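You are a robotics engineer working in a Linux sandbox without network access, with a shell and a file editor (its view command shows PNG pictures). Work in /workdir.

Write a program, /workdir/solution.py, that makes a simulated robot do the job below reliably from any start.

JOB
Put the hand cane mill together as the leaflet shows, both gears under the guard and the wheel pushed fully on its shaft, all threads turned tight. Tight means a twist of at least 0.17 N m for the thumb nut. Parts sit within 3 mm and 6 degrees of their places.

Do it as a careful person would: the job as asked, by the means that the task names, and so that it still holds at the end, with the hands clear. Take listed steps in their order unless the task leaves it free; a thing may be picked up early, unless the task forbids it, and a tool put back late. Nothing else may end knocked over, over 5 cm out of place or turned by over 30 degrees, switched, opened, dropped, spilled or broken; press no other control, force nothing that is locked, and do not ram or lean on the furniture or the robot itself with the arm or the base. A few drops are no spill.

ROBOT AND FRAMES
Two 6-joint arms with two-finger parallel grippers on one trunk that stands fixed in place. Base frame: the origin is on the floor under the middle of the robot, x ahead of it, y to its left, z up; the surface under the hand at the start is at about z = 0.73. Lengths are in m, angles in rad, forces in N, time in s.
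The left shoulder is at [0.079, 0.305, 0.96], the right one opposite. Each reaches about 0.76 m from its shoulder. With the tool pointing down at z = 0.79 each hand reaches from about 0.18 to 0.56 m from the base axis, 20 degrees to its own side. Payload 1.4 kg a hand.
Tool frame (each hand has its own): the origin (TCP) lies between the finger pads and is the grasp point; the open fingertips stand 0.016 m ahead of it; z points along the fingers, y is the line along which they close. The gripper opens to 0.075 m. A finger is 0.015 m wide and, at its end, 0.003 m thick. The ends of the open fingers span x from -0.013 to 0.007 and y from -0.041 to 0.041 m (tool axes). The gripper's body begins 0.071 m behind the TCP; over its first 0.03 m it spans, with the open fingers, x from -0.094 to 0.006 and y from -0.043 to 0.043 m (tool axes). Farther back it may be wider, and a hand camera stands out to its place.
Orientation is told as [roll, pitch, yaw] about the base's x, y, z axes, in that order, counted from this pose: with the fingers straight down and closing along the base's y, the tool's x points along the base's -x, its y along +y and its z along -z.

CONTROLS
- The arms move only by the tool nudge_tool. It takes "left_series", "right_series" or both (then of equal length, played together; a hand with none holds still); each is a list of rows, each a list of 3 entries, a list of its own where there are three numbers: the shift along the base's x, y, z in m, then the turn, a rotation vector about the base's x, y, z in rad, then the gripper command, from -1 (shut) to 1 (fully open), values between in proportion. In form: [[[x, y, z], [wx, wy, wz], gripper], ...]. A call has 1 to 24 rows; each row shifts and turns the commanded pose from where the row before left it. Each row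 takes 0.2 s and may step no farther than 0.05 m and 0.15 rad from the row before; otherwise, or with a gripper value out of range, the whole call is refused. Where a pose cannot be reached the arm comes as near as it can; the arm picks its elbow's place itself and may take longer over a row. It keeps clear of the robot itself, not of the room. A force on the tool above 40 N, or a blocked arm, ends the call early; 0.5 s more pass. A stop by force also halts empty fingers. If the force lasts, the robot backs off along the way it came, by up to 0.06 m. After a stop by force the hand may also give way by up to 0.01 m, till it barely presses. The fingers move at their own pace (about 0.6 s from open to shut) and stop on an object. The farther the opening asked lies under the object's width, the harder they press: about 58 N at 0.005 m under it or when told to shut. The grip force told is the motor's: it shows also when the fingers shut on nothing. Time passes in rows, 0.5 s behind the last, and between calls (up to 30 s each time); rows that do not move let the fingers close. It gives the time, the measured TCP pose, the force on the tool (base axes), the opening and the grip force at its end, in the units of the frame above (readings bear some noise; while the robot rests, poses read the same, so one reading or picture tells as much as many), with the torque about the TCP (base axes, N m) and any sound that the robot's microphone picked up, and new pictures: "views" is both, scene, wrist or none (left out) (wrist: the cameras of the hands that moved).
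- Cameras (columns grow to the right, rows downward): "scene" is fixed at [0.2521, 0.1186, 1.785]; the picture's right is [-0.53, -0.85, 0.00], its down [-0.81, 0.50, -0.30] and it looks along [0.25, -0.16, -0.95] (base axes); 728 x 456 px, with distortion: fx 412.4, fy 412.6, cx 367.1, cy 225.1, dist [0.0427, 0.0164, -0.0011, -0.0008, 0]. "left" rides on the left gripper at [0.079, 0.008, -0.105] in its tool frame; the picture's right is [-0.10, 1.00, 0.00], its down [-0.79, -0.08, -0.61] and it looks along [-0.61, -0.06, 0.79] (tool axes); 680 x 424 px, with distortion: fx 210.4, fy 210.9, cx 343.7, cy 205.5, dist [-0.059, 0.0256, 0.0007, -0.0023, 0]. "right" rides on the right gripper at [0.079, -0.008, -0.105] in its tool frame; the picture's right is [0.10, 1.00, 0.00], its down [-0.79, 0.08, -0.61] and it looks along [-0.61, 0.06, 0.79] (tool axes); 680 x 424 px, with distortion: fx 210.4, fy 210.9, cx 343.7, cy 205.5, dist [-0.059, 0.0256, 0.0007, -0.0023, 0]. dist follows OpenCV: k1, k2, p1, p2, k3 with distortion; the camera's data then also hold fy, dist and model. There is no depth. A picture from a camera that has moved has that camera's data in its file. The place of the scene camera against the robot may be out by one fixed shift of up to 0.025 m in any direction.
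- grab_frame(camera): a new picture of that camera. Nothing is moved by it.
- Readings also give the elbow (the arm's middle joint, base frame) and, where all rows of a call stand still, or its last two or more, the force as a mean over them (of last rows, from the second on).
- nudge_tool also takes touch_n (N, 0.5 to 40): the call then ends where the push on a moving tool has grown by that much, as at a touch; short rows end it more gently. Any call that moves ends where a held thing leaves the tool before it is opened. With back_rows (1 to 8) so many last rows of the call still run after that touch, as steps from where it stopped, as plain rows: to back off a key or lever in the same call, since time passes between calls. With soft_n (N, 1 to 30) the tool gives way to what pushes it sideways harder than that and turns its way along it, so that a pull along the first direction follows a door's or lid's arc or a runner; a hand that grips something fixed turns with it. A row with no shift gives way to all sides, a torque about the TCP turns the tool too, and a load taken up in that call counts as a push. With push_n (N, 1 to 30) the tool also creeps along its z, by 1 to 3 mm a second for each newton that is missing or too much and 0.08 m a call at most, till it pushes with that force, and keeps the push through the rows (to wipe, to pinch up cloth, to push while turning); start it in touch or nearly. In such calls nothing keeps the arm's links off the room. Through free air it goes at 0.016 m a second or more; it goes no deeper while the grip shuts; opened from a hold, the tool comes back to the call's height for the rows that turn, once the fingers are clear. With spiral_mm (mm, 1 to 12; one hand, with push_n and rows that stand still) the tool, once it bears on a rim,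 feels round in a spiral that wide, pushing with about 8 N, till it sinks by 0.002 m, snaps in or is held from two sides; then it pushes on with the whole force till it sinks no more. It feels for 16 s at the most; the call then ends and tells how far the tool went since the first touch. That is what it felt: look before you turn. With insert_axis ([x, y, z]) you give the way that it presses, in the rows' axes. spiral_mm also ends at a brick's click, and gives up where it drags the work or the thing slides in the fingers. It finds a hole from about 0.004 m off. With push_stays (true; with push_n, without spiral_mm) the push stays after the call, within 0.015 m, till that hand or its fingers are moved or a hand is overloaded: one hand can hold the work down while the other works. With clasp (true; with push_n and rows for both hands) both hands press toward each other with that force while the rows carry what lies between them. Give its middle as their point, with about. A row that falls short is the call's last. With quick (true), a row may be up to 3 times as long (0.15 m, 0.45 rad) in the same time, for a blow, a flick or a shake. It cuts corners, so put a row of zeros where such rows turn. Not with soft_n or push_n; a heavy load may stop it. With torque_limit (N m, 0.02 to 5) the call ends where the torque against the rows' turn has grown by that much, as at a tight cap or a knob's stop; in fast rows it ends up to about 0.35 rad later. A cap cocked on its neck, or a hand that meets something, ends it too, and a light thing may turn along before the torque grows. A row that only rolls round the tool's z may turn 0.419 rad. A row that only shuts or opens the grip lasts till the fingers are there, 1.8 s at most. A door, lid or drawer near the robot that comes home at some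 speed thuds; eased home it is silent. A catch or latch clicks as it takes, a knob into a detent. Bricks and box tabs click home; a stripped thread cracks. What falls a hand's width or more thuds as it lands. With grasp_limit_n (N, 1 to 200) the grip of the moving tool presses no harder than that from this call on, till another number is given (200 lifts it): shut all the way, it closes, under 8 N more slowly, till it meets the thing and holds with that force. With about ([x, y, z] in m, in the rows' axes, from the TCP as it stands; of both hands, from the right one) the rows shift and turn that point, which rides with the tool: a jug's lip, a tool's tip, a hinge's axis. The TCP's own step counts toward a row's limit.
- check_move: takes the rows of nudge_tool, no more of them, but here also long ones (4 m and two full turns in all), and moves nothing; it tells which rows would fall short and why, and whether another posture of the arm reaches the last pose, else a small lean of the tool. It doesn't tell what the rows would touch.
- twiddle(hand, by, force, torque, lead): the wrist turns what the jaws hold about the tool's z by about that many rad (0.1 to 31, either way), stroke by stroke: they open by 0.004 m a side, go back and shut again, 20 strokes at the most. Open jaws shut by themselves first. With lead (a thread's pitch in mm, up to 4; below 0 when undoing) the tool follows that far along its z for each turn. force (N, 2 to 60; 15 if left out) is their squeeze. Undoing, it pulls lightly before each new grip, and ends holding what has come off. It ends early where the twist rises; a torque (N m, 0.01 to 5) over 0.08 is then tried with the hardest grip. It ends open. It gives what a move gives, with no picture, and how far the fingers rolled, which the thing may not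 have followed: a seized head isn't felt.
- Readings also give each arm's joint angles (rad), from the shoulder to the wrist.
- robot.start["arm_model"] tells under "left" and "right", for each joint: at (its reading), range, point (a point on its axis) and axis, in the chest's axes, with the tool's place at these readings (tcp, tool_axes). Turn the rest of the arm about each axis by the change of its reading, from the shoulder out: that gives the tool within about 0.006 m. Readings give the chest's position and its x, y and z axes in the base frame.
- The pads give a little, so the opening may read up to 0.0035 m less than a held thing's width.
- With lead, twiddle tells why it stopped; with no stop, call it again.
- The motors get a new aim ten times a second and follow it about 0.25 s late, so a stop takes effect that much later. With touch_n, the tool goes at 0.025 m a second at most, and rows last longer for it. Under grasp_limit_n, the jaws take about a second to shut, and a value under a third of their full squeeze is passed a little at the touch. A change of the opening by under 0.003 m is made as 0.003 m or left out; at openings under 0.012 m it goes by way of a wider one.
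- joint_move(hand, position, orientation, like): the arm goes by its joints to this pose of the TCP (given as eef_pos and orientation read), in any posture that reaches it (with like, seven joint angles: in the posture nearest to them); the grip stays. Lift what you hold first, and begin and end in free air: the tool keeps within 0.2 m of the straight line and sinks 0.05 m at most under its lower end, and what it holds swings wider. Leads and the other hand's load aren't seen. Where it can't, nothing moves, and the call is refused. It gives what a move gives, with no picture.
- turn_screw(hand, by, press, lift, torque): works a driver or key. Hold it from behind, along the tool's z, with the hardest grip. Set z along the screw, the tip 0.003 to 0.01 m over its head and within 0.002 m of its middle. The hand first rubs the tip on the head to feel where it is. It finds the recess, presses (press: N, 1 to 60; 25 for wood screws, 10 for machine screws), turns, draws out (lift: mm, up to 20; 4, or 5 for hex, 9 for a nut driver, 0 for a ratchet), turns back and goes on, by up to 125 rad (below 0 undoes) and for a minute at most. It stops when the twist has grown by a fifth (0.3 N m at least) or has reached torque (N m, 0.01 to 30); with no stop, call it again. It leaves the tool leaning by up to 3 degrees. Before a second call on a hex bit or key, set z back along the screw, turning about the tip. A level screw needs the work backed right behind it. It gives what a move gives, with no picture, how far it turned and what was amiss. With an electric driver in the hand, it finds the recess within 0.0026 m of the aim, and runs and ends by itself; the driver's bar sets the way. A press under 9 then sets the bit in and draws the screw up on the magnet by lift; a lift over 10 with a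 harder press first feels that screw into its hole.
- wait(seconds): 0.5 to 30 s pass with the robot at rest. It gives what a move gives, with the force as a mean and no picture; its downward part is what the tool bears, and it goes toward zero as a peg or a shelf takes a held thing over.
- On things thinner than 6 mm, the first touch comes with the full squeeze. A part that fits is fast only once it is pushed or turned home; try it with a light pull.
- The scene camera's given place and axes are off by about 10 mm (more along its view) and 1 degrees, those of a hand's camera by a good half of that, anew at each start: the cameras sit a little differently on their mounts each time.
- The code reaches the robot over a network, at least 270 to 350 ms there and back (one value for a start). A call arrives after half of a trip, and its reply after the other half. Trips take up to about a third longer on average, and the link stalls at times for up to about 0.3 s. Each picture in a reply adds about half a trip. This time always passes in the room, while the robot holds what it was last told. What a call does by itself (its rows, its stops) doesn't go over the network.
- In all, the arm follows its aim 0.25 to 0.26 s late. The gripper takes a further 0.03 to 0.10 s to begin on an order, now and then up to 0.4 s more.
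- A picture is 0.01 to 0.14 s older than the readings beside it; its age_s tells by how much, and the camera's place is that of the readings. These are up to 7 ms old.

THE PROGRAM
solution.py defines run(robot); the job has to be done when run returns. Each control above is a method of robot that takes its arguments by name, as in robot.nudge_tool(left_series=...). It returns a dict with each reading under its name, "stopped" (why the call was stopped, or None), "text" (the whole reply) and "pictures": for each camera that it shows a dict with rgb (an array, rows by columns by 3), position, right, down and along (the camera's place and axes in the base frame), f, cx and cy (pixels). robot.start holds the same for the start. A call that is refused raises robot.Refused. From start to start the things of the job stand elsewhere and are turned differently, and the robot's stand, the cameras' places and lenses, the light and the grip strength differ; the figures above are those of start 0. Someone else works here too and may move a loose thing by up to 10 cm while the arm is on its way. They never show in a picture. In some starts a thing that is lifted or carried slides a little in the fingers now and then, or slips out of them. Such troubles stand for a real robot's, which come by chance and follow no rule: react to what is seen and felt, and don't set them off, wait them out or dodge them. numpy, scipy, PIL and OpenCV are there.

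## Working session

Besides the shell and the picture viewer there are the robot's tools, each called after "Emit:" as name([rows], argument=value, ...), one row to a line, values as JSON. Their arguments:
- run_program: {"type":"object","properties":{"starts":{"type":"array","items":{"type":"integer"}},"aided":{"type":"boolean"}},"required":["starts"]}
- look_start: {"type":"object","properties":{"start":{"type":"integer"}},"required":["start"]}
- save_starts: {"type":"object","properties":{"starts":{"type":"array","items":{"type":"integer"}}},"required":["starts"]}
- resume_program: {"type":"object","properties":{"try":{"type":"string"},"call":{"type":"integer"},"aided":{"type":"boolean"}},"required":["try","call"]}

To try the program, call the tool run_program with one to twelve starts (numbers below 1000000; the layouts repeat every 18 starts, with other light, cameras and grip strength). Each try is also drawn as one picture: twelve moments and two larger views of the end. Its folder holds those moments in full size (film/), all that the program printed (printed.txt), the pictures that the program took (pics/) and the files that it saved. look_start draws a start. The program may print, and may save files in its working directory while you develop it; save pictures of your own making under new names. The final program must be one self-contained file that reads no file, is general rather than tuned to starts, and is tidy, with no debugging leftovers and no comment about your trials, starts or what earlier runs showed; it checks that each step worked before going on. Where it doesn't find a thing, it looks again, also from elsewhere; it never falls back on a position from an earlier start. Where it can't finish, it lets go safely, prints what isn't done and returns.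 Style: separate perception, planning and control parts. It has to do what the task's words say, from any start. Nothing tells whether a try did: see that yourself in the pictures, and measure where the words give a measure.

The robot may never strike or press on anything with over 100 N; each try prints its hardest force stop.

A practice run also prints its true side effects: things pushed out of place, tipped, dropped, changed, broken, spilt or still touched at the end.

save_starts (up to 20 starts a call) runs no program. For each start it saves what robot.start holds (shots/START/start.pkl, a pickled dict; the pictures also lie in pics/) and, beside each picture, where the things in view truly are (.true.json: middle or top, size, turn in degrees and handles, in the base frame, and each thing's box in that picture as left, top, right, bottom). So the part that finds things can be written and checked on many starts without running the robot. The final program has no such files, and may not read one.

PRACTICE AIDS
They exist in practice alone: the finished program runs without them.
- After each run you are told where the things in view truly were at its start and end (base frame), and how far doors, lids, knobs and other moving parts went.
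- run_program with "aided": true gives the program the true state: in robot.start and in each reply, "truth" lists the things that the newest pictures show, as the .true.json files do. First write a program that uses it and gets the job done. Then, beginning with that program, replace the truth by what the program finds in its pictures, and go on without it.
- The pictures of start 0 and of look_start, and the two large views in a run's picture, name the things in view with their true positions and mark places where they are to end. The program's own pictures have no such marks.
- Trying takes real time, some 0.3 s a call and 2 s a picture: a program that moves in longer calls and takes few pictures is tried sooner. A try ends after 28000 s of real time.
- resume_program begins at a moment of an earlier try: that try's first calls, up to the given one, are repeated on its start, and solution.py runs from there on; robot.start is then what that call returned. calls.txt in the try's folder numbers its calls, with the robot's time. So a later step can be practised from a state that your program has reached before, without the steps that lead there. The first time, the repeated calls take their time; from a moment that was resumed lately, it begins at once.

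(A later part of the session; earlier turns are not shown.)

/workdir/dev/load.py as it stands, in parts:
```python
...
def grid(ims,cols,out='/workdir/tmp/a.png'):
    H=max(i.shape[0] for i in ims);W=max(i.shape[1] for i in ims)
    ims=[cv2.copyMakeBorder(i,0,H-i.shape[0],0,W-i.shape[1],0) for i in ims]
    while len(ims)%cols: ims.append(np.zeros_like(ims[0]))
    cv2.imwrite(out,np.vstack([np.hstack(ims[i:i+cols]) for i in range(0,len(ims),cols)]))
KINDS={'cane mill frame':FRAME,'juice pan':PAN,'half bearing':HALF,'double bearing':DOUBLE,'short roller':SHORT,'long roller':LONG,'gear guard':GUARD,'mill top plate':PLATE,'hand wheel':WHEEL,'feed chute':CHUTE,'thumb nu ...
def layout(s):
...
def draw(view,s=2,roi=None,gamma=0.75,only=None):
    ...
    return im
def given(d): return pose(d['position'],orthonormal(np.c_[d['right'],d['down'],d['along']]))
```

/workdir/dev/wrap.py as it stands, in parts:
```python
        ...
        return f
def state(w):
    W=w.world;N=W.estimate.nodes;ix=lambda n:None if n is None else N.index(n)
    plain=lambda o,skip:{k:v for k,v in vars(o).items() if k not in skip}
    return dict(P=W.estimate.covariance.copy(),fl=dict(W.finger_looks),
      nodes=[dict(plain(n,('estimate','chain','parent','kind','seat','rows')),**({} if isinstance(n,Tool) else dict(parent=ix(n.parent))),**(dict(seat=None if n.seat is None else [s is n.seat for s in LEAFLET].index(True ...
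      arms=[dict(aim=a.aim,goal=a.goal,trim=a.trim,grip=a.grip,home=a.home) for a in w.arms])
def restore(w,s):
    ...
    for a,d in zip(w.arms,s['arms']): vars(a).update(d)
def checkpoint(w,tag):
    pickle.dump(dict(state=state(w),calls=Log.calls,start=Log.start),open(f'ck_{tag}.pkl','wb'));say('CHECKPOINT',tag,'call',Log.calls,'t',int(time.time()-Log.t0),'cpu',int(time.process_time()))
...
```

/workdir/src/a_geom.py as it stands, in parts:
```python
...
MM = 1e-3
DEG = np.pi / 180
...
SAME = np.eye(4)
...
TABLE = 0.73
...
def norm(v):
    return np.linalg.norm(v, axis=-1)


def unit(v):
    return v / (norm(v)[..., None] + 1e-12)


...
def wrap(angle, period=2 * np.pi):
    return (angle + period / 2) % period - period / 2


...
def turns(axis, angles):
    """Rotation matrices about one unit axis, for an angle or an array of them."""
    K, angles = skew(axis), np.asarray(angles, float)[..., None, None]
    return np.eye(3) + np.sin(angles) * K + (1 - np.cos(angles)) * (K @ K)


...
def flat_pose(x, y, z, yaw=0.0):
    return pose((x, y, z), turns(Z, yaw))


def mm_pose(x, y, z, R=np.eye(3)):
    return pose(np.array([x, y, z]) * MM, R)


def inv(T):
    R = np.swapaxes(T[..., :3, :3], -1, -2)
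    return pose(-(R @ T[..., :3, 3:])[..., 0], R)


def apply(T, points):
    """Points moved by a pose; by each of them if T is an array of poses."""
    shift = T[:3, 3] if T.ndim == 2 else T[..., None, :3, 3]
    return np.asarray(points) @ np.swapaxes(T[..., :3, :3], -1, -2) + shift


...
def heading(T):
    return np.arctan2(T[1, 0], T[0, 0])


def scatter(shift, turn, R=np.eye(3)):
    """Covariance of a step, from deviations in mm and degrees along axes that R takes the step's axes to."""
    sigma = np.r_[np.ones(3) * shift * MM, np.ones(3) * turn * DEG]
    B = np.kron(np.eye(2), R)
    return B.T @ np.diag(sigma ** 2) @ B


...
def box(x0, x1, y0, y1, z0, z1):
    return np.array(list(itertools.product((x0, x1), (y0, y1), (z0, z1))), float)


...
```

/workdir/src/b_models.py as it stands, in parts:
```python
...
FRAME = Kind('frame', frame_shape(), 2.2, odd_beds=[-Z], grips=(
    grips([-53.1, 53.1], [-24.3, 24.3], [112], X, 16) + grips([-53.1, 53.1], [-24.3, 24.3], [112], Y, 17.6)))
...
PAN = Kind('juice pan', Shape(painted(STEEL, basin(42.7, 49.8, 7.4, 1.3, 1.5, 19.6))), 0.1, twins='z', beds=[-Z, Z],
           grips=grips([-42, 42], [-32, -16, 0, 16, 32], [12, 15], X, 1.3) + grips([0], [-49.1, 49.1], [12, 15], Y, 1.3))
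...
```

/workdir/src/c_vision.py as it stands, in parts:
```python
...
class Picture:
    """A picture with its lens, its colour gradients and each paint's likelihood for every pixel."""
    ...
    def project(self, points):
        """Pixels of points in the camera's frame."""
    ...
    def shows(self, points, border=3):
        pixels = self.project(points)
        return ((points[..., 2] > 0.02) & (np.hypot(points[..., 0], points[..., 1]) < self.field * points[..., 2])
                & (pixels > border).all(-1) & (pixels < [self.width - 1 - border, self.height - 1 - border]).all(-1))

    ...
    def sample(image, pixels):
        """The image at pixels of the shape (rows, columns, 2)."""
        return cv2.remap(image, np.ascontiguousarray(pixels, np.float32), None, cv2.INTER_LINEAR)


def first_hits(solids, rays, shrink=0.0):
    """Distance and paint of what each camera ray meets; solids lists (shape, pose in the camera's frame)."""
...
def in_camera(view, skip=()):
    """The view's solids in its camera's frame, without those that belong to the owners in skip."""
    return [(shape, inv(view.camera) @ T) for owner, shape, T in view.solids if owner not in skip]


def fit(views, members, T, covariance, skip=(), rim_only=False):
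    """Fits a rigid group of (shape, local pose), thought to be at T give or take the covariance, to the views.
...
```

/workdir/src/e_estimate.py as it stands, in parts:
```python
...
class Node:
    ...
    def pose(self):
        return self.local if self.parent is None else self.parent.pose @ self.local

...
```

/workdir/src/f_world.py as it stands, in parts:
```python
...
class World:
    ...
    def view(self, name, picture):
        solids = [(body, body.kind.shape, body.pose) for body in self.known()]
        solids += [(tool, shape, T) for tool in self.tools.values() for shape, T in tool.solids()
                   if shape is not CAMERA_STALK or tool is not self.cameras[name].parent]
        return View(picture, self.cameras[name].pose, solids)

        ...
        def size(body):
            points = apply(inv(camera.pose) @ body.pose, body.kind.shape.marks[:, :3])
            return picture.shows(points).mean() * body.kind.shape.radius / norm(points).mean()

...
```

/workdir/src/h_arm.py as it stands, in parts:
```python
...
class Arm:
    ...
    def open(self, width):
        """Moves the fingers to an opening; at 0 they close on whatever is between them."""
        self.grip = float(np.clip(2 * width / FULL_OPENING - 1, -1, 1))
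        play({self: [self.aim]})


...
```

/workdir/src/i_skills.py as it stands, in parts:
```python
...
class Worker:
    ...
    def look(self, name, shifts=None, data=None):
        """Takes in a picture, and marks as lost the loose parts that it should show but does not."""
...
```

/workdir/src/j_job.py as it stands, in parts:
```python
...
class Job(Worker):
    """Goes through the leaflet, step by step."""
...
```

View /workdir/runs/011_start1/film.png

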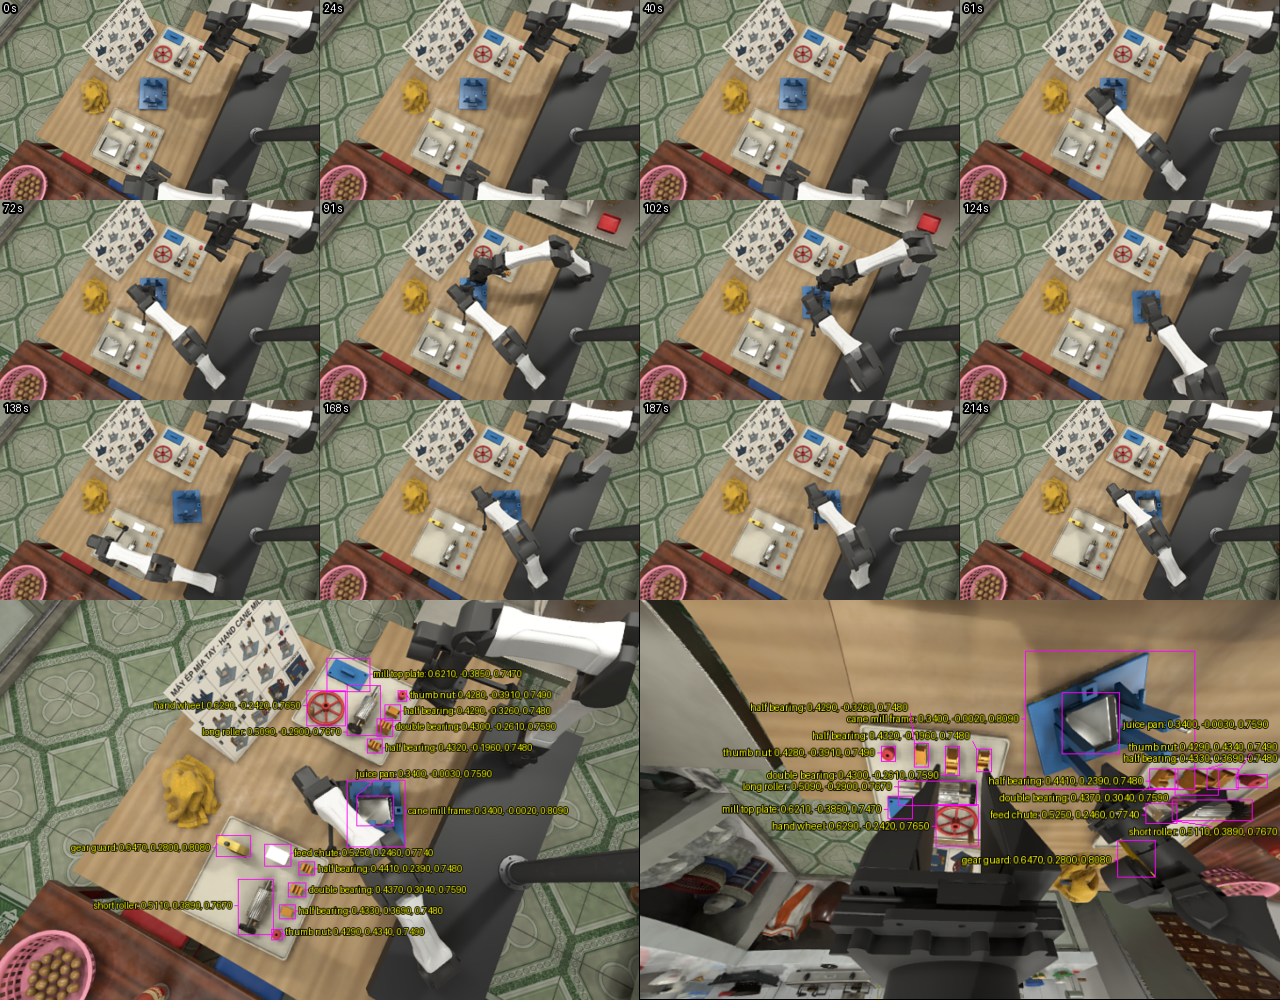

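```bash
cd /workdir && cat > dev/rev.py <<'E'
"""Review helpers: rebuild the worker's state at a logged look."""
exec(open('/workdir/dev/load.py').read())
_w=open('/workdir/dev/wrap.py').read()
exec(_w[_w.index('def state(w)'):_w.index('def checkpoint')])
from PIL import Image
class Fake:
    def __init__(s,start): s.start=start
class Rev:
    def __init__(s,run):
        s.dir=glob.glob(f'/workdir/runs/{run}*')[0];s.L=pickle.load(open(s.dir+'/log.pkl','rb'));s.w=Job(Fake(s.L['start']));s.W=s.w.world
        s.looks=[r for r in s.L['rows'] if r['kind']=='look'];s.moves=[r for r in s.L['rows'] if r['kind']!='look']
        s.files={}
        for f in glob.glob(s.dir+'/pics/*.json'):
            if 'true' not in f: s.files[tuple(np.round(json.load(open(f))['position'],4))+(round(json.load(open(f)).get('age_s',0),3),)]=f[:-4]+'png'
    def at(s,call,name=None):
        r=s.row=[r for r in s.looks if r['call']<=call and name in (None,r['name'])][-1];restore(s.w,r['state']);m=r['meta']
        f=s.files[tuple(np.round(m['position'],4))+(round(m.get('age_s',0),3),)];s.file=f
        s.pic=Picture(dict(m,rgb=np.array(Image.open(f).convert('RGB'))));s.name=r['name']
        return s.W.view(r['name'],s.pic)
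    def show(s,call,body=None,size=(170,120),z=4,only=True,raw=False):
        v=s.at(call)
        if body is None: return draw(v,1.5)
        b=s.W.bodies[body] if isinstance(body,int) else body
        u=v.picture.project(apply(inv(v.camera)@b.pose,b.kind.shape.middle) if isinstance(b,Body) else apply(inv(v.camera),b));u=np.array([679,423])-u if v.picture.width==680 else u
        x0=int(np.clip(u[0]-size[0]/2,0,v.picture.width-size[0]));y0=int(np.clip(u[1]-size[1]/2,0,v.picture.height-size[1]))
        return draw(v._replace(solids=[]) if raw else v,z,(x0,y0,x0+size[0],y0+size[1]))
    def rel(s,call):
        """Parts near the frame: estimate and truth of the middle in the frame's axes."""
        s.at(call);T=s.row['truth'];F=s.W.frame;f=[t for t in T if t['name']=='cane mill frame'][0];TF=flat_pose(*f['centre'][:2],TABLE,f['yaw']*DEG)
        for i,b in enumerate(s.W.bodies[3:],3):
            e=apply(inv(F.pose)@b.pose,b.kind.shape.middle)
            c=[t for t in T if KINDS.get(t['name']) is b.kind]
            if c and norm(e[:2])<.15:
                t=min(c,key=lambda t:norm(t['centre']-apply(b.pose,b.kind.shape.middle)));L=inv(F.pose)@b.pose
                print(s.row['call'],b.kind.name,i,'est',e*1e3,'z',L[:3,2],'yaw %.1f'%(heading(L)/DEG),'| true',apply(inv(TF),t['centre'])*1e3,'yaw',t['yaw']-f['yaw'],'tilt',t['tilt'])
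E
cat > tmp/t.py <<'E'
exec(open('/workdir/dev/rev.py').read())
r=Rev('011_start1')
for c in (85,89,92,94,107): r.rel(c)
grid([r.show(c,8,(200,150),3,raw=k) for c in (89,107) for k in (0,1)],2)
r=Rev('011_start3')
grid([r.show(c) for c in (109,111)],1,'tmp/b.png')
E
python tmp/t.py; grep -n ' > ' runs/011_start1/log.txt | tail -32 | cut -c1-170
```

```text
85 juice pan 8 est [ 1.3  36.12 29.74] z [-0.01 -0.    1.  ] yaw -180.0 | true [-2.69 37.35 32.  ] yaw 182.0 tilt 2
89 juice pan 8 est [ 1.34 35.58 26.2 ] z [-0.03 -0.01  1.  ] yaw 178.3 | true [-2.59 31.52 30.  ] yaw 183.0 tilt 5
92 juice pan 8 est [ 0.91 35.24 26.92] z [-0.03 -0.01  1.  ] yaw 178.5 | true [-2.59 31.52 30.  ] yaw 183.0 tilt 5
94 juice pan 8 est [ 0.99 35.35 27.31] z [-0.03 -0.01  1.  ] yaw 178.4 | true [-2.59 31.52 30.  ] yaw 183.0 tilt 5
107 juice pan 8 est [ 4.54 -2.58 27.23] z [ 0.01 -0.04  1.  ] yaw -178.0 | true [ 0.87 -0.5  29.  ] yaw 182.0 tilt 3
189:66       > l 5 p [567.3 418.6 756.4] lag [1.5 0.6 0.4] [-0.1  0.1 -0. ] F [-0.7  0.2  0.3] w 26.4
190:67       > l 5 p [570.3 419.7 759.8] lag [-1.5 -0.5 -3. ] [-0.2  0.2 -0. ] F [0.1 1.  0. ] w 26.4
191:68       > l 5 p [568.7 419.  756.1] lag [0.1 0.2 0.7] [-0.   0.  -0.1] F [-4.1 -0.3  1.1] w 26.4
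192:69       > l 1 p [568.9 419.2 756.3] lag [-0.2 -0.1  0.1] [-0.1  0.1 -0. ] F [0.6 0.8 1.2] w 2.2
193:70      > l 6 p [568.6 419.5 764.3] lag [ 0.2 -0.3  4. ] [ 0.1 -0.4 -0.1] F [-0.9  0.  -0.8] w 2.2
194:71      > l 6 p [569.  419.7 793.8] lag [-0.1 -0.5  2.6] [ 0.  -0.1 -0. ] F [ 4.8  0.2 -1.3] w 2.2
198:74      > l 35 p [466.7  88.1 792.9] lag [ 1.4 -0.3 -0.8] [-0.4 -0.1 -0.4] F [-0.8  0.   0.4] w 2.2
201:77      > l 6 p [454.1  83.1 777.1] lag [ 2.4 -0.2  1.5] [-0.3 -0.3  0.4] F [ 2.5 -0.3 -1.6] w 2.2
202:78      > l 5 p [455.8  82.1 779.8] lag [ 0.7  0.8 -1.2] [-0.1 -0.   0.4] F [ 1.8 -0.4 -0.9] w 2.2
203:79      > l 5 p [455.8  82.9 778.7] lag [ 0.7  0.  -0.1] [-0.1  0.1  0.1] F [ 1.2 -0.5 -0.5] w 2.2
205:81      > l 9 p [419.2  59.9 776.6] lag [-3.4 -0.2  1.3] [-0.3  0.9 -0.2] F [ 1.5 -1.8 -2.6] w 2.2
206:82      > l 5 p [418.5  59.9 778.6] lag [-2.6 -0.3 -0.7] [-0.2  0.7 -0.3] F [ 0.8 -0.3 -0.5] w 2.2
207:83      > l 5 p [416.3  58.9 779. ] lag [-0.4  0.7 -1.1] [ 0.3  0.1 -0.2] F [ 0.7 -0.4  0.3] w 2.2
209:84     > l 3 p [407.9  52.7 774.6] lag [-1.5  1.5  0.2] [0.6 0.2 0.1] F [ 3.6 -1.9 -2.1] w 2.2
212:86      > l 2 p [408.4  54.2 773.8] lag [ 0.4 -0.1  0.3] [ 0.1 -0.   0. ] F [-0.7  0.7  0.2] w 2.2
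214:87       > l 1 p [408.1  54.3 774. ] lag [ 0.7 -0.2  0.1] [ 0.  -0.2  0.1] F [-1.4  0.5  1.4] w 19.2
215:88       > l 7 p [406.8  53.9 818.5] lag [1.7 0.4 3.3] [-0.2 -0.5  0.2] F [ 2.1 -1.5 -1.1] w 19.2
219:90     > l 1 p [406.3  54.3 818.4] lag [1.9 0.5 2.9] [-0.1 -0.8  0.2] F [ 0.1  0.3 -0.9] w 0.0
220:91     > l 8 p [433.1  75.  805.4] lag [ 0.1 -0.3 -1.5] [-0.3  0.1 -0.4] F [-4.9  1.3  0.3] w 0.0
222:93     > l 5 p [425.8  64.1 785.7] lag [ 0.9 -0.6 -1.9] [-0.2  0.6  0.1] F [-0.8  0.7  0.7] w 0.0
224:95     > l 3 p [421.2  56.9 771.2] lag [ 1.1 -0.9 -0.8] [-0.3  0.2  0.1] F [-1.9  0.4  0.3] w 0.0
225:96     > l 5 p [421.4  56.8 770.3] lag [ 1.  -0.8  0.1] [-0.4  0.3  0.1] F [-2.2  1.   0.9] w 0.0
226:97     > l 5 p [422.   56.4 771.4] lag [ 0.4 -0.4 -1. ] [-0.3  0.3  0.1] F [ 0.1 -0.8 -0.3] w 0.0
227:98     > l 5 p [421.8  55.  771.3] lag [ 0.6  0.9 -1. ] [ 0.4 -0.1  0.1] F [ 0.2 -0.3 -0.1] w 0.0
228:99     > l 5 p [421.7  55.5 771. ] lag [ 0.7  0.5 -0.7] [ 0.2 -0.2 -0.1] F [-3.6  1.3  0.5] w 0.0
229:100     > l 5 p [414.9  51.9 767.6] lag [ 0.1 -0.2  2.7] [ 0.  -0.1  0.2] F [ 3.6 -1.3 -1.8] w 0.0
230:101     > l 5 p [407.7  46.8 768.2] lag [-0.   0.5  2.1] [ 0.1 -0.1  0.3] F [ 2.8 -0.8 -0.6] w 0.0
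231:102     > l 5 p [400.   43.4 767.4] lag [ 0.2 -0.3  2.9] [ 0.1 -0.1 -0. ] F [ 3.2 -1.3 -0.6] w 0.0
232:103     > l 5 p [393.6  38.8 766.8] lag [-0.7 -0.   3.5] [ 0.1 -0.1 -0. ] F [ 3.8 -0.3 -0.8] w 0.0
233:104     > l 5 p [389.9  36.  767.9] lag [-4.4 -1.4  2.4] [-0.2  1.  -0. ] F [5.2 0.8 1.6] w 0.0
234:105     > l 2 p [387.4  34.2 769.3] lag [-1.8  0.3  1. ] [-0.1  0.8  0.4] F [ 0.7  0.4 -0.5] w 0.0
235:106     > l 7 p [399.8  53.7 801.1] lag [1.6 1.3 2. ] [-0.3 -0.4 -0.4] F [-0.7  0.  -1.2] w 0.0
```

View /workdir/tmp/a.png

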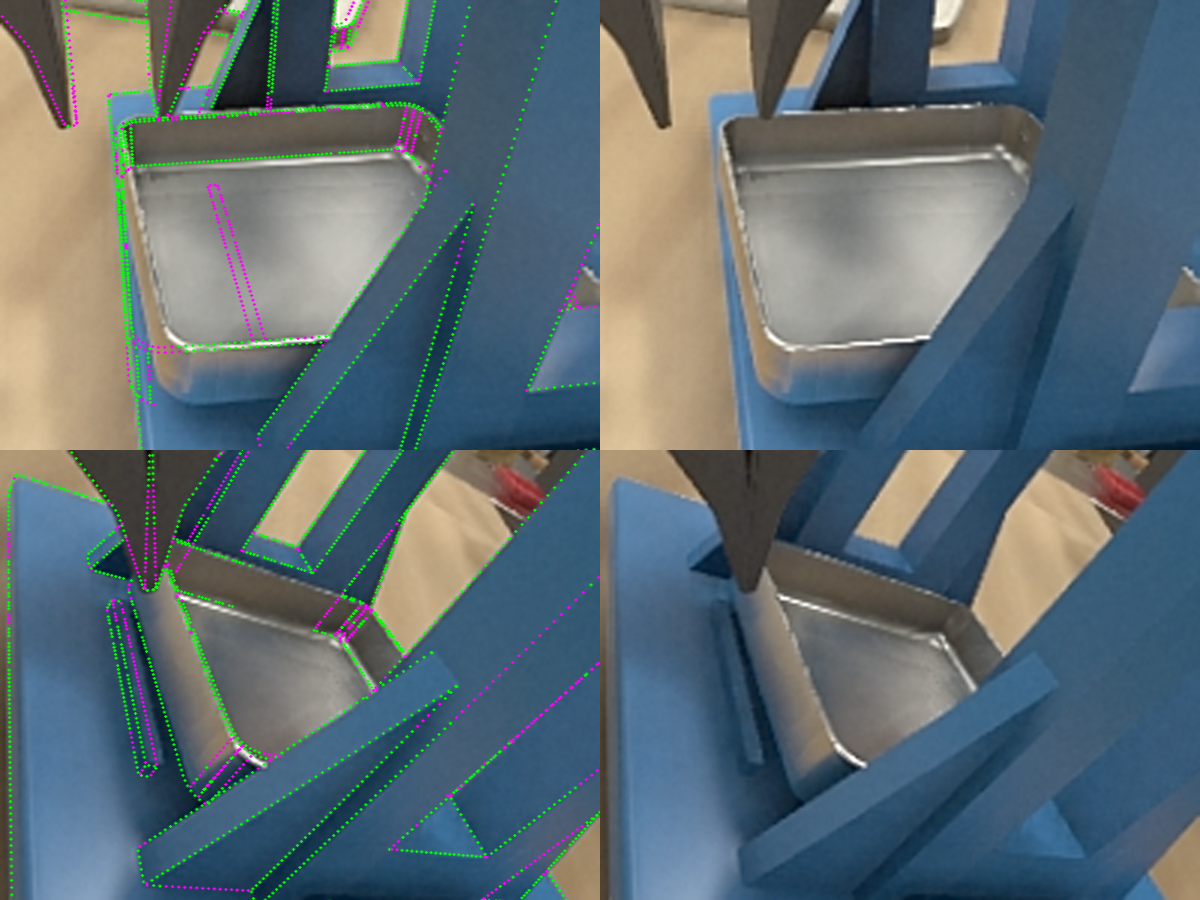

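View /workdir/tmp/b.png

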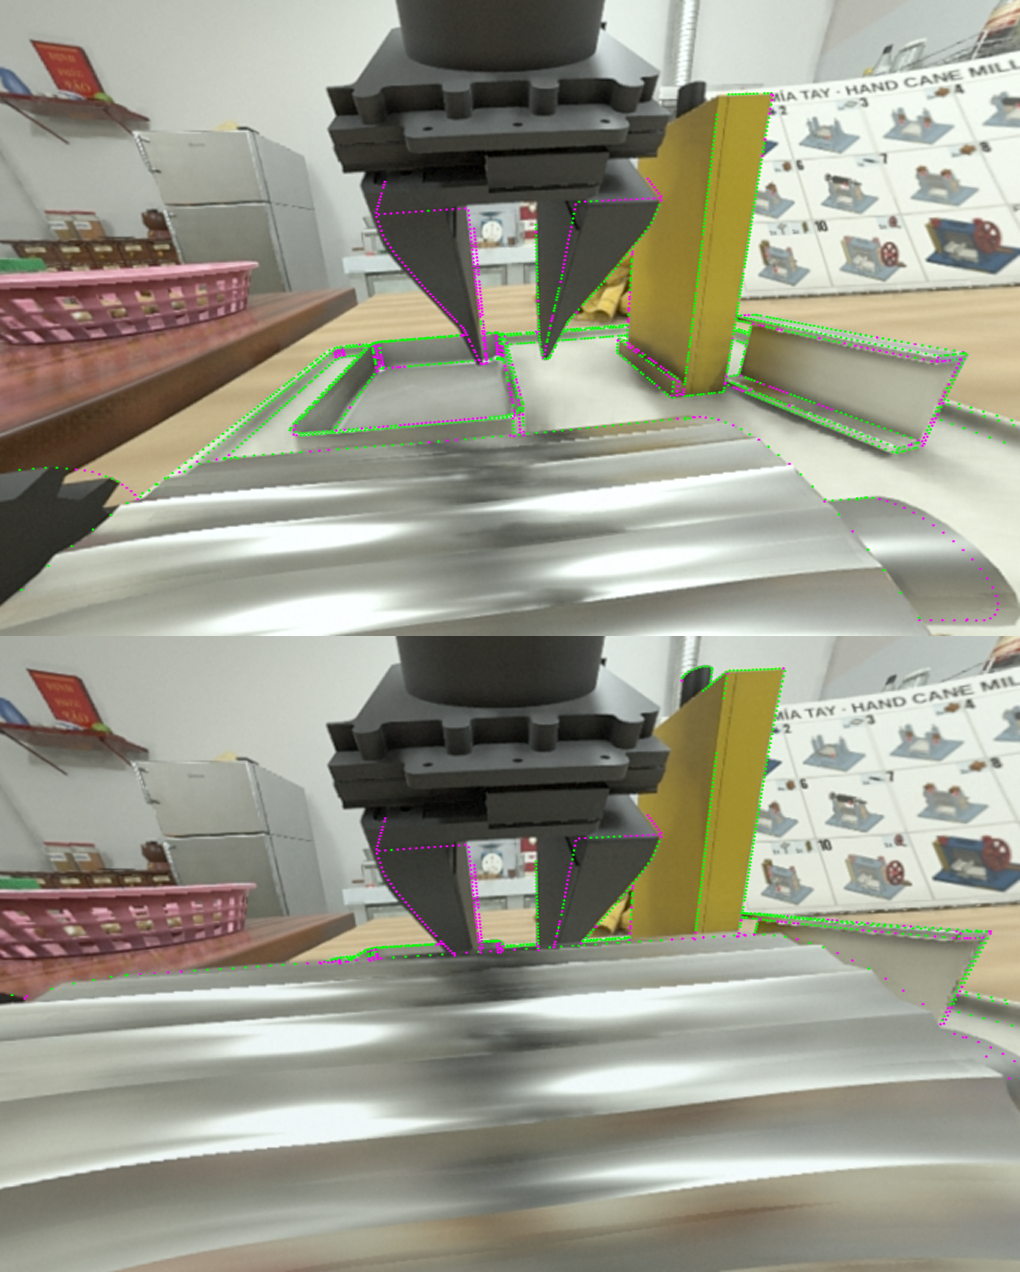

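```bash
cd /workdir && cat > tmp/t.py <<'E'
exec(open('/workdir/dev/rev.py').read())
r=Rev('011_start1')
ims=[]
for k in (1,-1):
    v=r.at(107);F=r.W.frame;b=r.W.bodies[8]
    print('cam in frame',(inv(F.pose)@v.camera)[:3,3]*1e3)
    T=F.pose@mm_pose(0.9,-0.5,15.9+3,turns(X,k*3.4*DEG)@turns(Z,2*DEG))
    f=fit([v],[(PAN.shape,SAME)],T,scatter(1,0.5),[b]);L=inv(F.pose)@f.pose;print(k,f.score,L[:3,3]*1e3,L[:3,2],heading(L)/DEG)
    b.parent=None;b.local=T
    ims.append(draw(r.W.view('left',r.pic),6,(250,190,400,310)))
for c in (76,80):
    v=r.at(c);ims.append(r.show(c,apply(r.W.frame.pose,np.array([0,-54,20])*MM),(110,80),7,raw=1))
grid(ims,2)
E
python tmp/t.py
```

```text
cam in frame [-118.14  126.92  129.76]
1 0.6801798036466169 [ 3.53 -1.39 17.83] [ 0.01 -0.06  1.  ] 2.590477750616159
cam in frame [-118.14  126.92  129.76]
-1 0.497618321491054 [ 1.72  2.79 16.92] [-0.01  0.02  1.  ] 1.780767045117854
```

View /workdir/tmp/a.png

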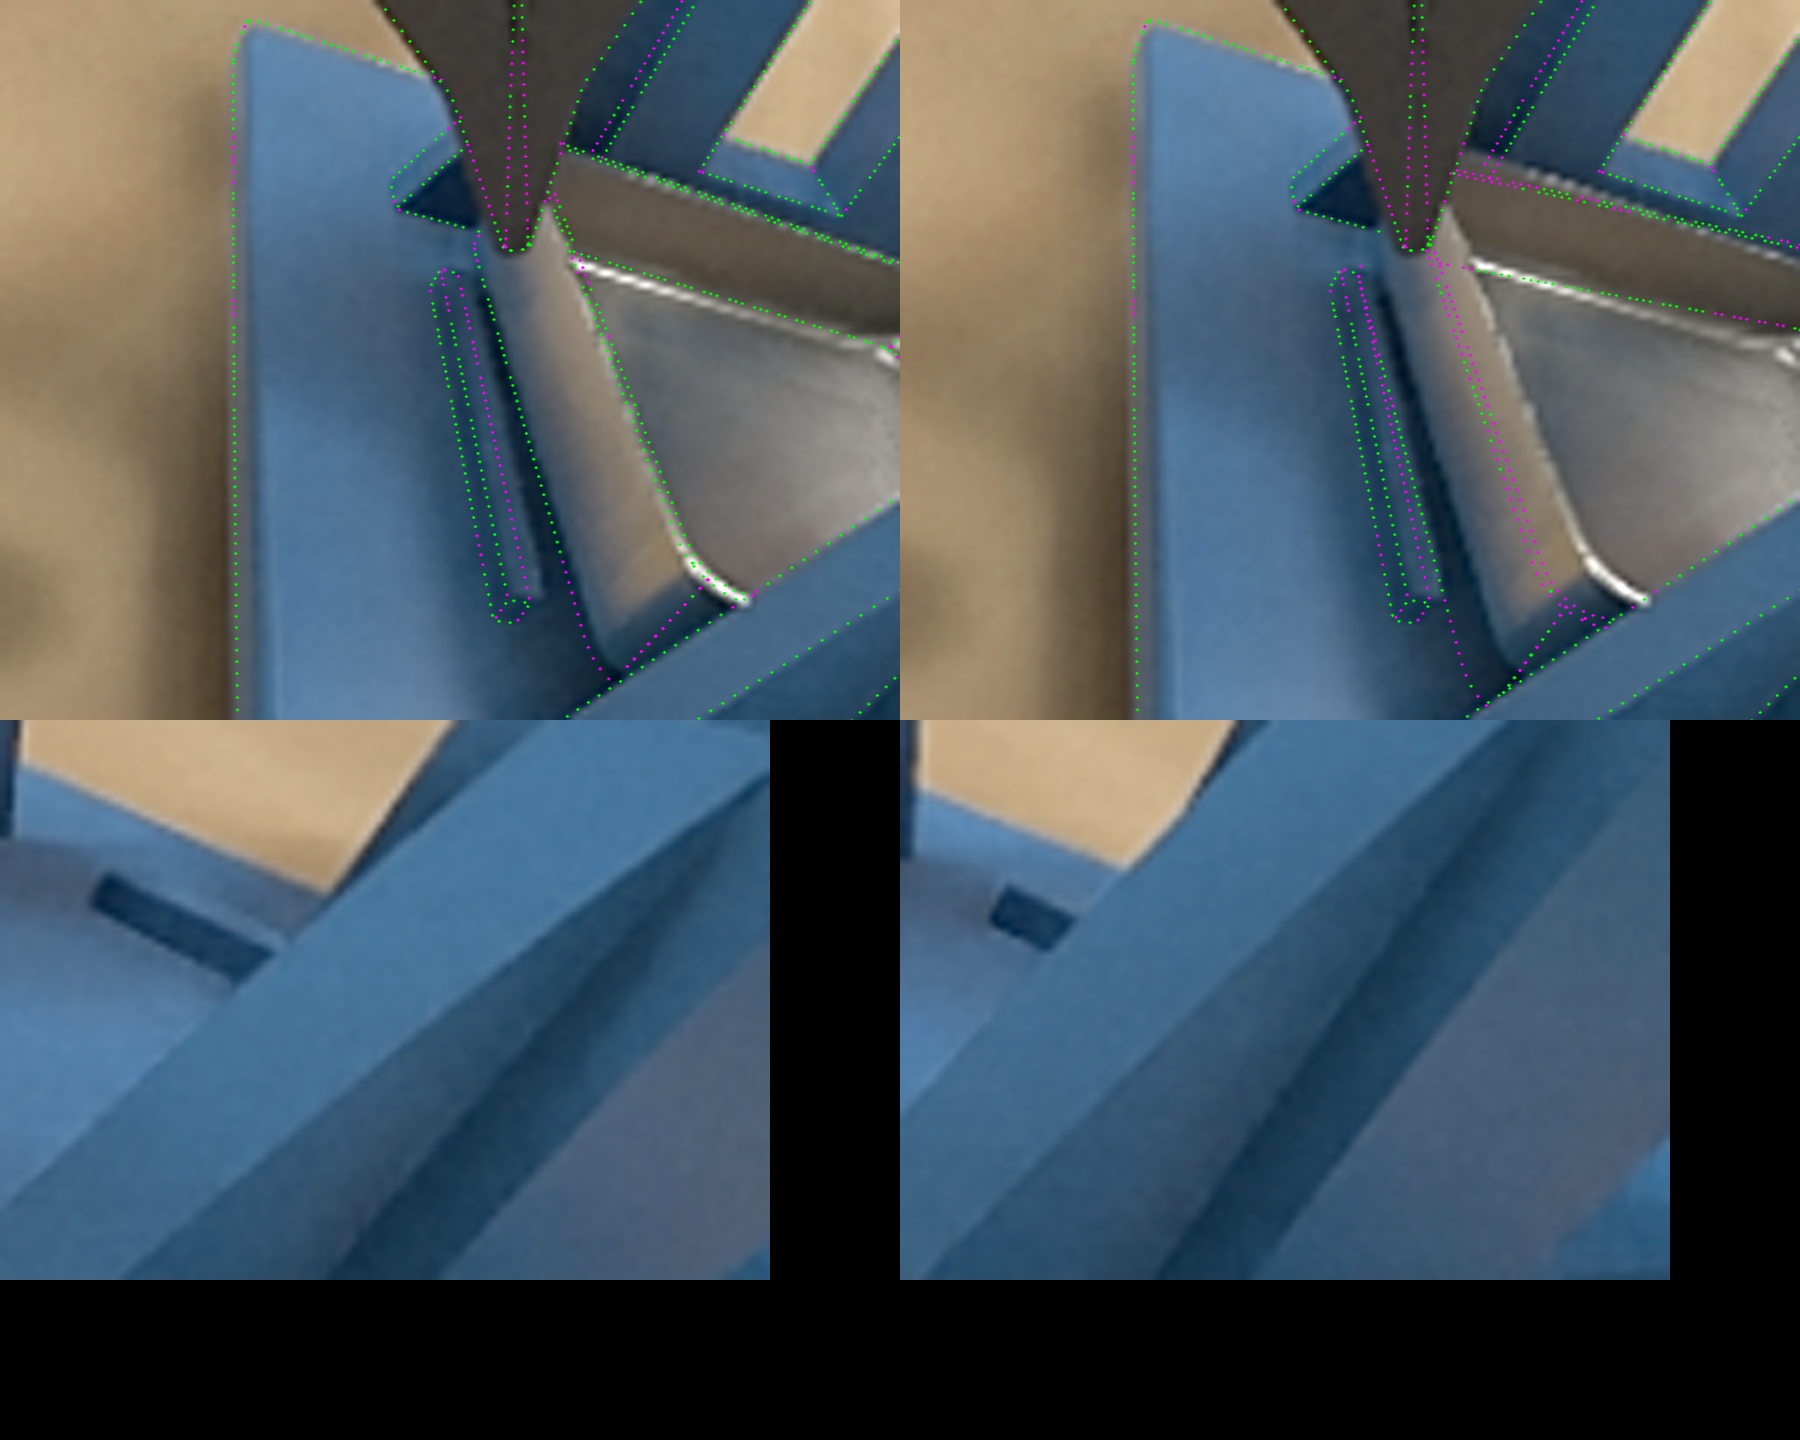

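```bash
cd /workdir && cat > tmp/t.py <<'E'
exec(open('/workdir/dev/rev.py').read())
from scipy.optimize import minimize
data=[]
for run in ('011_start1','011_start3','010_start7','009_start0','009_start4'):
    try: r=Rev(run)
    except Exception as e: print(run,e);continue
    for row in r.looks:
        if row['name']=='scene' or row['call']==0: continue
        try: v=r.at(row['call'])
        except Exception as e: print(run,'x',e);break
        F=r.W.frame
        if norm(v.camera[:3,3]-F.pose[:3,3])>.3: continue
        f=fit([v],[(FRAME.shape,SAME)],F.pose,scatter(1,.3),[F])
        if f.score>.6 and f.count>200: data.append((run,row['call'],v,inv(v.camera)@f.pose,in_camera(v)))
print(len(data))
def evid(a,b):
    """strength of the edge a-b (mm, frame) over all views, both ledges"""
    tot=[]
    for run,c,v,T,sol in data:
        for k in (1,-1):
            P=apply(T,np.linspace(a,b,14)[1:-1]*[k,k,1]*MM);ok=v.picture.shows(P)
            ok&=first_hits(sol,unit(P))[0]>norm(P)-5*MM
            if ok.sum()<5: continue
            u=v.picture.project(P);t=unit(u[-1]-u[0]);n=np.array([-t[1],t[0]]);u=u[ok][None]
            g=norm(v.picture.sample(v.picture.slope_x,u)*n[0]+v.picture.sample(v.picture.slope_y,u)*n[1])/v.picture.sample(v.picture.level,u)
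            tot.append(np.minimum(g.mean(),.08))
    return np.mean(tot)
ys=np.arange(48,58.1,.5);zs=np.arange(14.5,24.1,.5)
M=np.array([[evid(np.array([-28,y,z]),np.array([28,y,z])) for y in ys] for z in zs])
print('    ',' '.join('%4.1f'%y for y in ys))
for z,m in zip(zs[::-1],M[::-1]): print('%4.1f'%z,' '.join('%4d'%(1000*x) for x in m))
E
python tmp/t.py
```

```text
55
     48.0 48.5 49.0 49.5 50.0 50.5 51.0 51.5 52.0 52.5 53.0 53.5 54.0 54.5 55.0 55.5 56.0 56.5 57.0 57.5 58.0
24.0   46   49   48   48   48   53   57   61   64   59   48   37   32   34   45   49   51   48   47   43   42
23.5   44   48   49   49   49   54   59   63   65   63   54   41   33   37   49   51   52   50   49   43   44
23.0   47   44   48   49   50   54   59   64   65   64   58   46   35   39   51   54   53   52   52   44   45
22.5   49   45   46   49   51   54   61   65   66   63   60   51   39   44   54   55   55   56   53   45   46
22.0   49   49   43   48   51   55   63   66   66   62   59   53   43   51   58   59   58   57   52   45   47
21.5   50   49   48   44   51   57   64   66   64   61   59   54   49   60   63   62   60   58   49   46   47
21.0   50   50   50   47   49   58   64   65   63   60   59   54   57   66   65   64   62   57   47   46   47
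20.5   49   50   51   52   50   56   63   65   62   61   61   56   62   69   69   65   62   57   48   49   49
20.0   48   48   49   52   55   55   61   63   64   63   61   60   66   70   70   66   61   56   52   53   50
19.5   50   49   49   51   55   58   60   59   63   63   61   62   69   68   69   67   62   55   56   55   52
19.0   49   51   52   56   59   62   59   58   57   61   61   64   69   67   68   68   64   58   57   57   54
18.5   49   52   55   59   63   64   63   57   60   57   56   63   68   67   68   68   65   61   59   57   54
18.0   50   54   57   61   64   64   64   60   57   59   55   65   67   64   65   66   67   63   62   59   56
17.5   52   54   58   62   64   63   61   61   57   58   60   70   69   64   65   65   65   62   66   62   56
17.0   52   54   59   62   63   62   60   62   61   56   64   73   68   64   65   68   66   67   67   63   55
16.5   49   54   59   63   63   62   61   63   62   57   63   75   70   65   67   72   70   72   71   67   57
16.0   47   52   59   63   63   61   60   62   62   59   66   72   72   70   73   74   70   72   72   67   56
15.5   45   51   58   62   64   62   61   64   65   61   70   71   72   74   73   75   68   73   72   66   54
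15.0   43   48   54   60   62   62   61   64   65   72   74   75   69   74   75   72   69   72   71   65   52
14.5   42   48   52   58   59   60   60   63   66   79   76   78   72   69   77   71   68   73   72   62   50
```

```bash
cd /workdir && cat >> tmp/t.py <<'E'
c=[]
for run,call,v,T,sol in data:
    for k in (1,-1):
        P=apply(T,np.linspace([-30,54,22],[30,54,22],8)*[k,k,1]*MM)
        if v.picture.shows(P).all() and (first_hits(sol,unit(P))[0]>norm(P)-5*MM).mean()>.8: c.append((norm(P).mean(),run,call,v,T,k))
c.sort(key=lambda x:x[0]);ims=[];seen=[]
for d,run,call,v,T,k in c:
    e=inv(T)[:3,3]*[k,k,1]
    if any(norm(e-s)<.04 for s in seen) or len(ims)>=6: continue
    seen.append(e);print(run,call,k,e*1e3)
    u=v.picture.project(apply(T,np.array([0,54*k,19])*MM));x0,y0=(u-[55,45]).astype(int);z=6
    im=cv2.resize((255*(v.picture.rgb[y0:y0+90,x0:x0+110,::-1]/255.)**.6).astype(np.uint8),None,fx=z,fy=z,interpolation=cv2.INTER_CUBIC)
    for col,b in (((0,0,255),box(-30,30,52,56,15.9,21.9)),):
        for p in v.picture.project(apply(T,b*[k,k,1]*MM)): cv2.circle(im,tuple(((p-[x0,y0]+.5)*z*16).astype(int)),30,col,-1,cv2.LINE_AA,4)
    ims.append(im)
grid(ims,3)
E
sed -i 's/^M=np.array/#M=/; s/^for z,m in/#/' tmp/t.py; python tmp/t.py
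```

```text
55
     48.0 48.5 49.0 49.5 50.0 50.5 51.0 51.5 52.0 52.5 53.0 53.5 54.0 54.5 55.0 55.5 56.0 56.5 57.0 57.5 58.0
011_start3 28 1 [ 63.28 161.46  86.86]Traceback (most recent call last):
  File "/workdir/tmp/t.py", line 43, in <module>
    im=cv2.resize((255*(v.picture.rgb[y0:y0+90,x0:x0+110,::-1]/255.)**.6).astype(np.uint8),None,fx=z,fy=z,interpolation=cv2.INTER_CUBIC)
cv2.error: OpenCV(4.12.0) /io/opencv/modules/imgproc/src/resize.cpp:4208: error: (-215:Assertion failed) !ssize.empty() in function 'resize'
```

View /workdir/tmp/a.png

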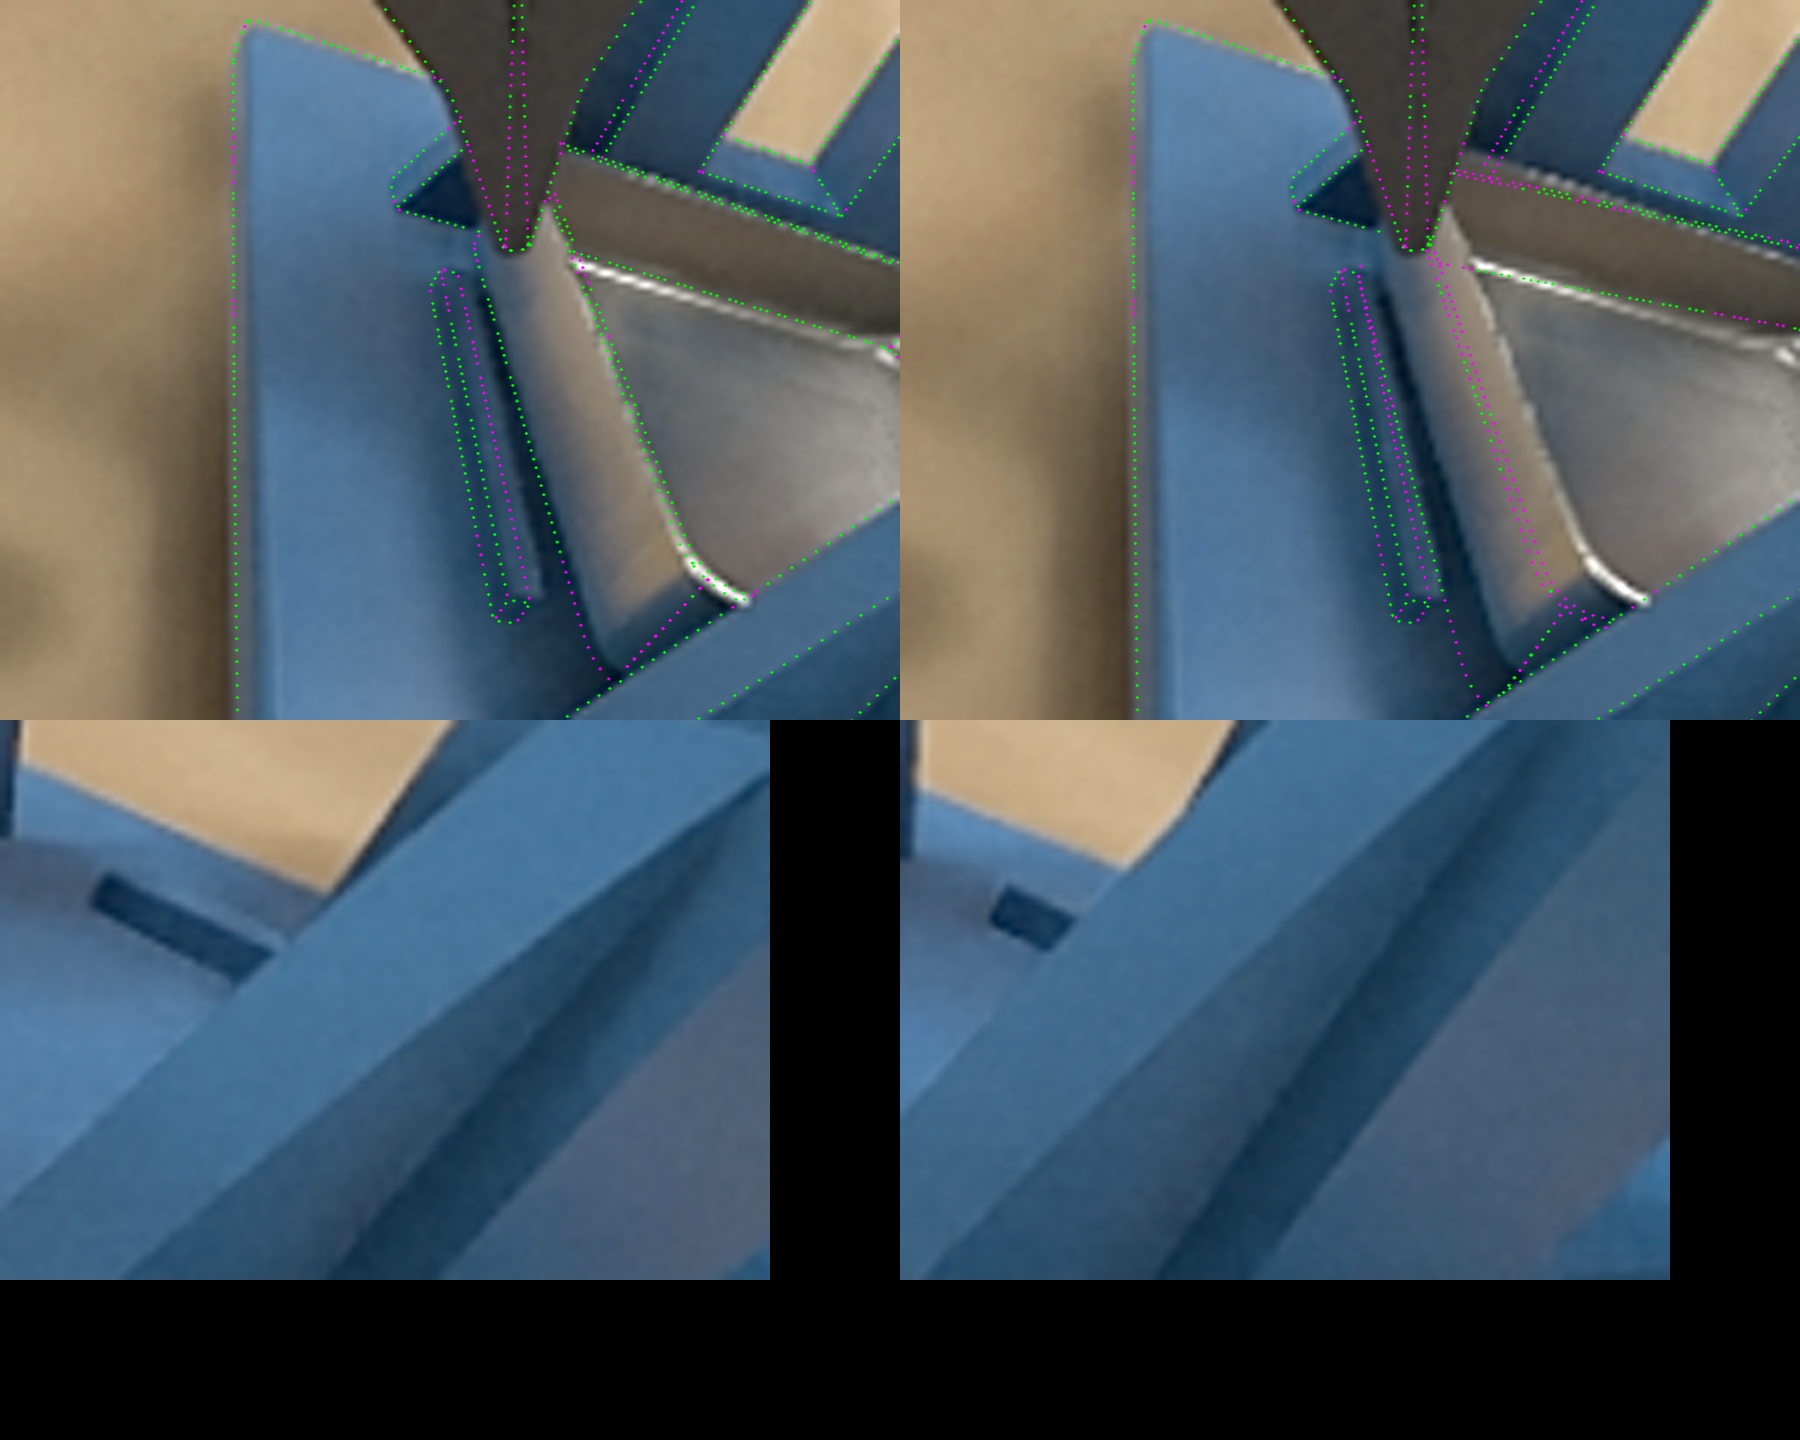

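```bash
cd /workdir && sed -i 's/x0,y0=(u-\[55,45\]).astype(int);z=6/x0,y0=np.clip(u-[45,40],0,[590,344]).astype(int);z=5/; s/y0:y0+90,x0:x0+110/y0:y0+80,x0:x0+90/' tmp/t.py && python tmp/t.py | tail -6
```

```text
011_start3 28 1 [ 63.28 161.46  86.86]
011_start1 107 1 [-117.72  126.41  129.86]
011_start3 23 1 [ 65.9  199.22 100.15]
011_start1 89 1 [-125.03   86.45  149.52]
009_start0 33 -1 [-61.64 128.48 204.66]
009_start4 83 -1 [ 64.91 105.31 229.28]
```

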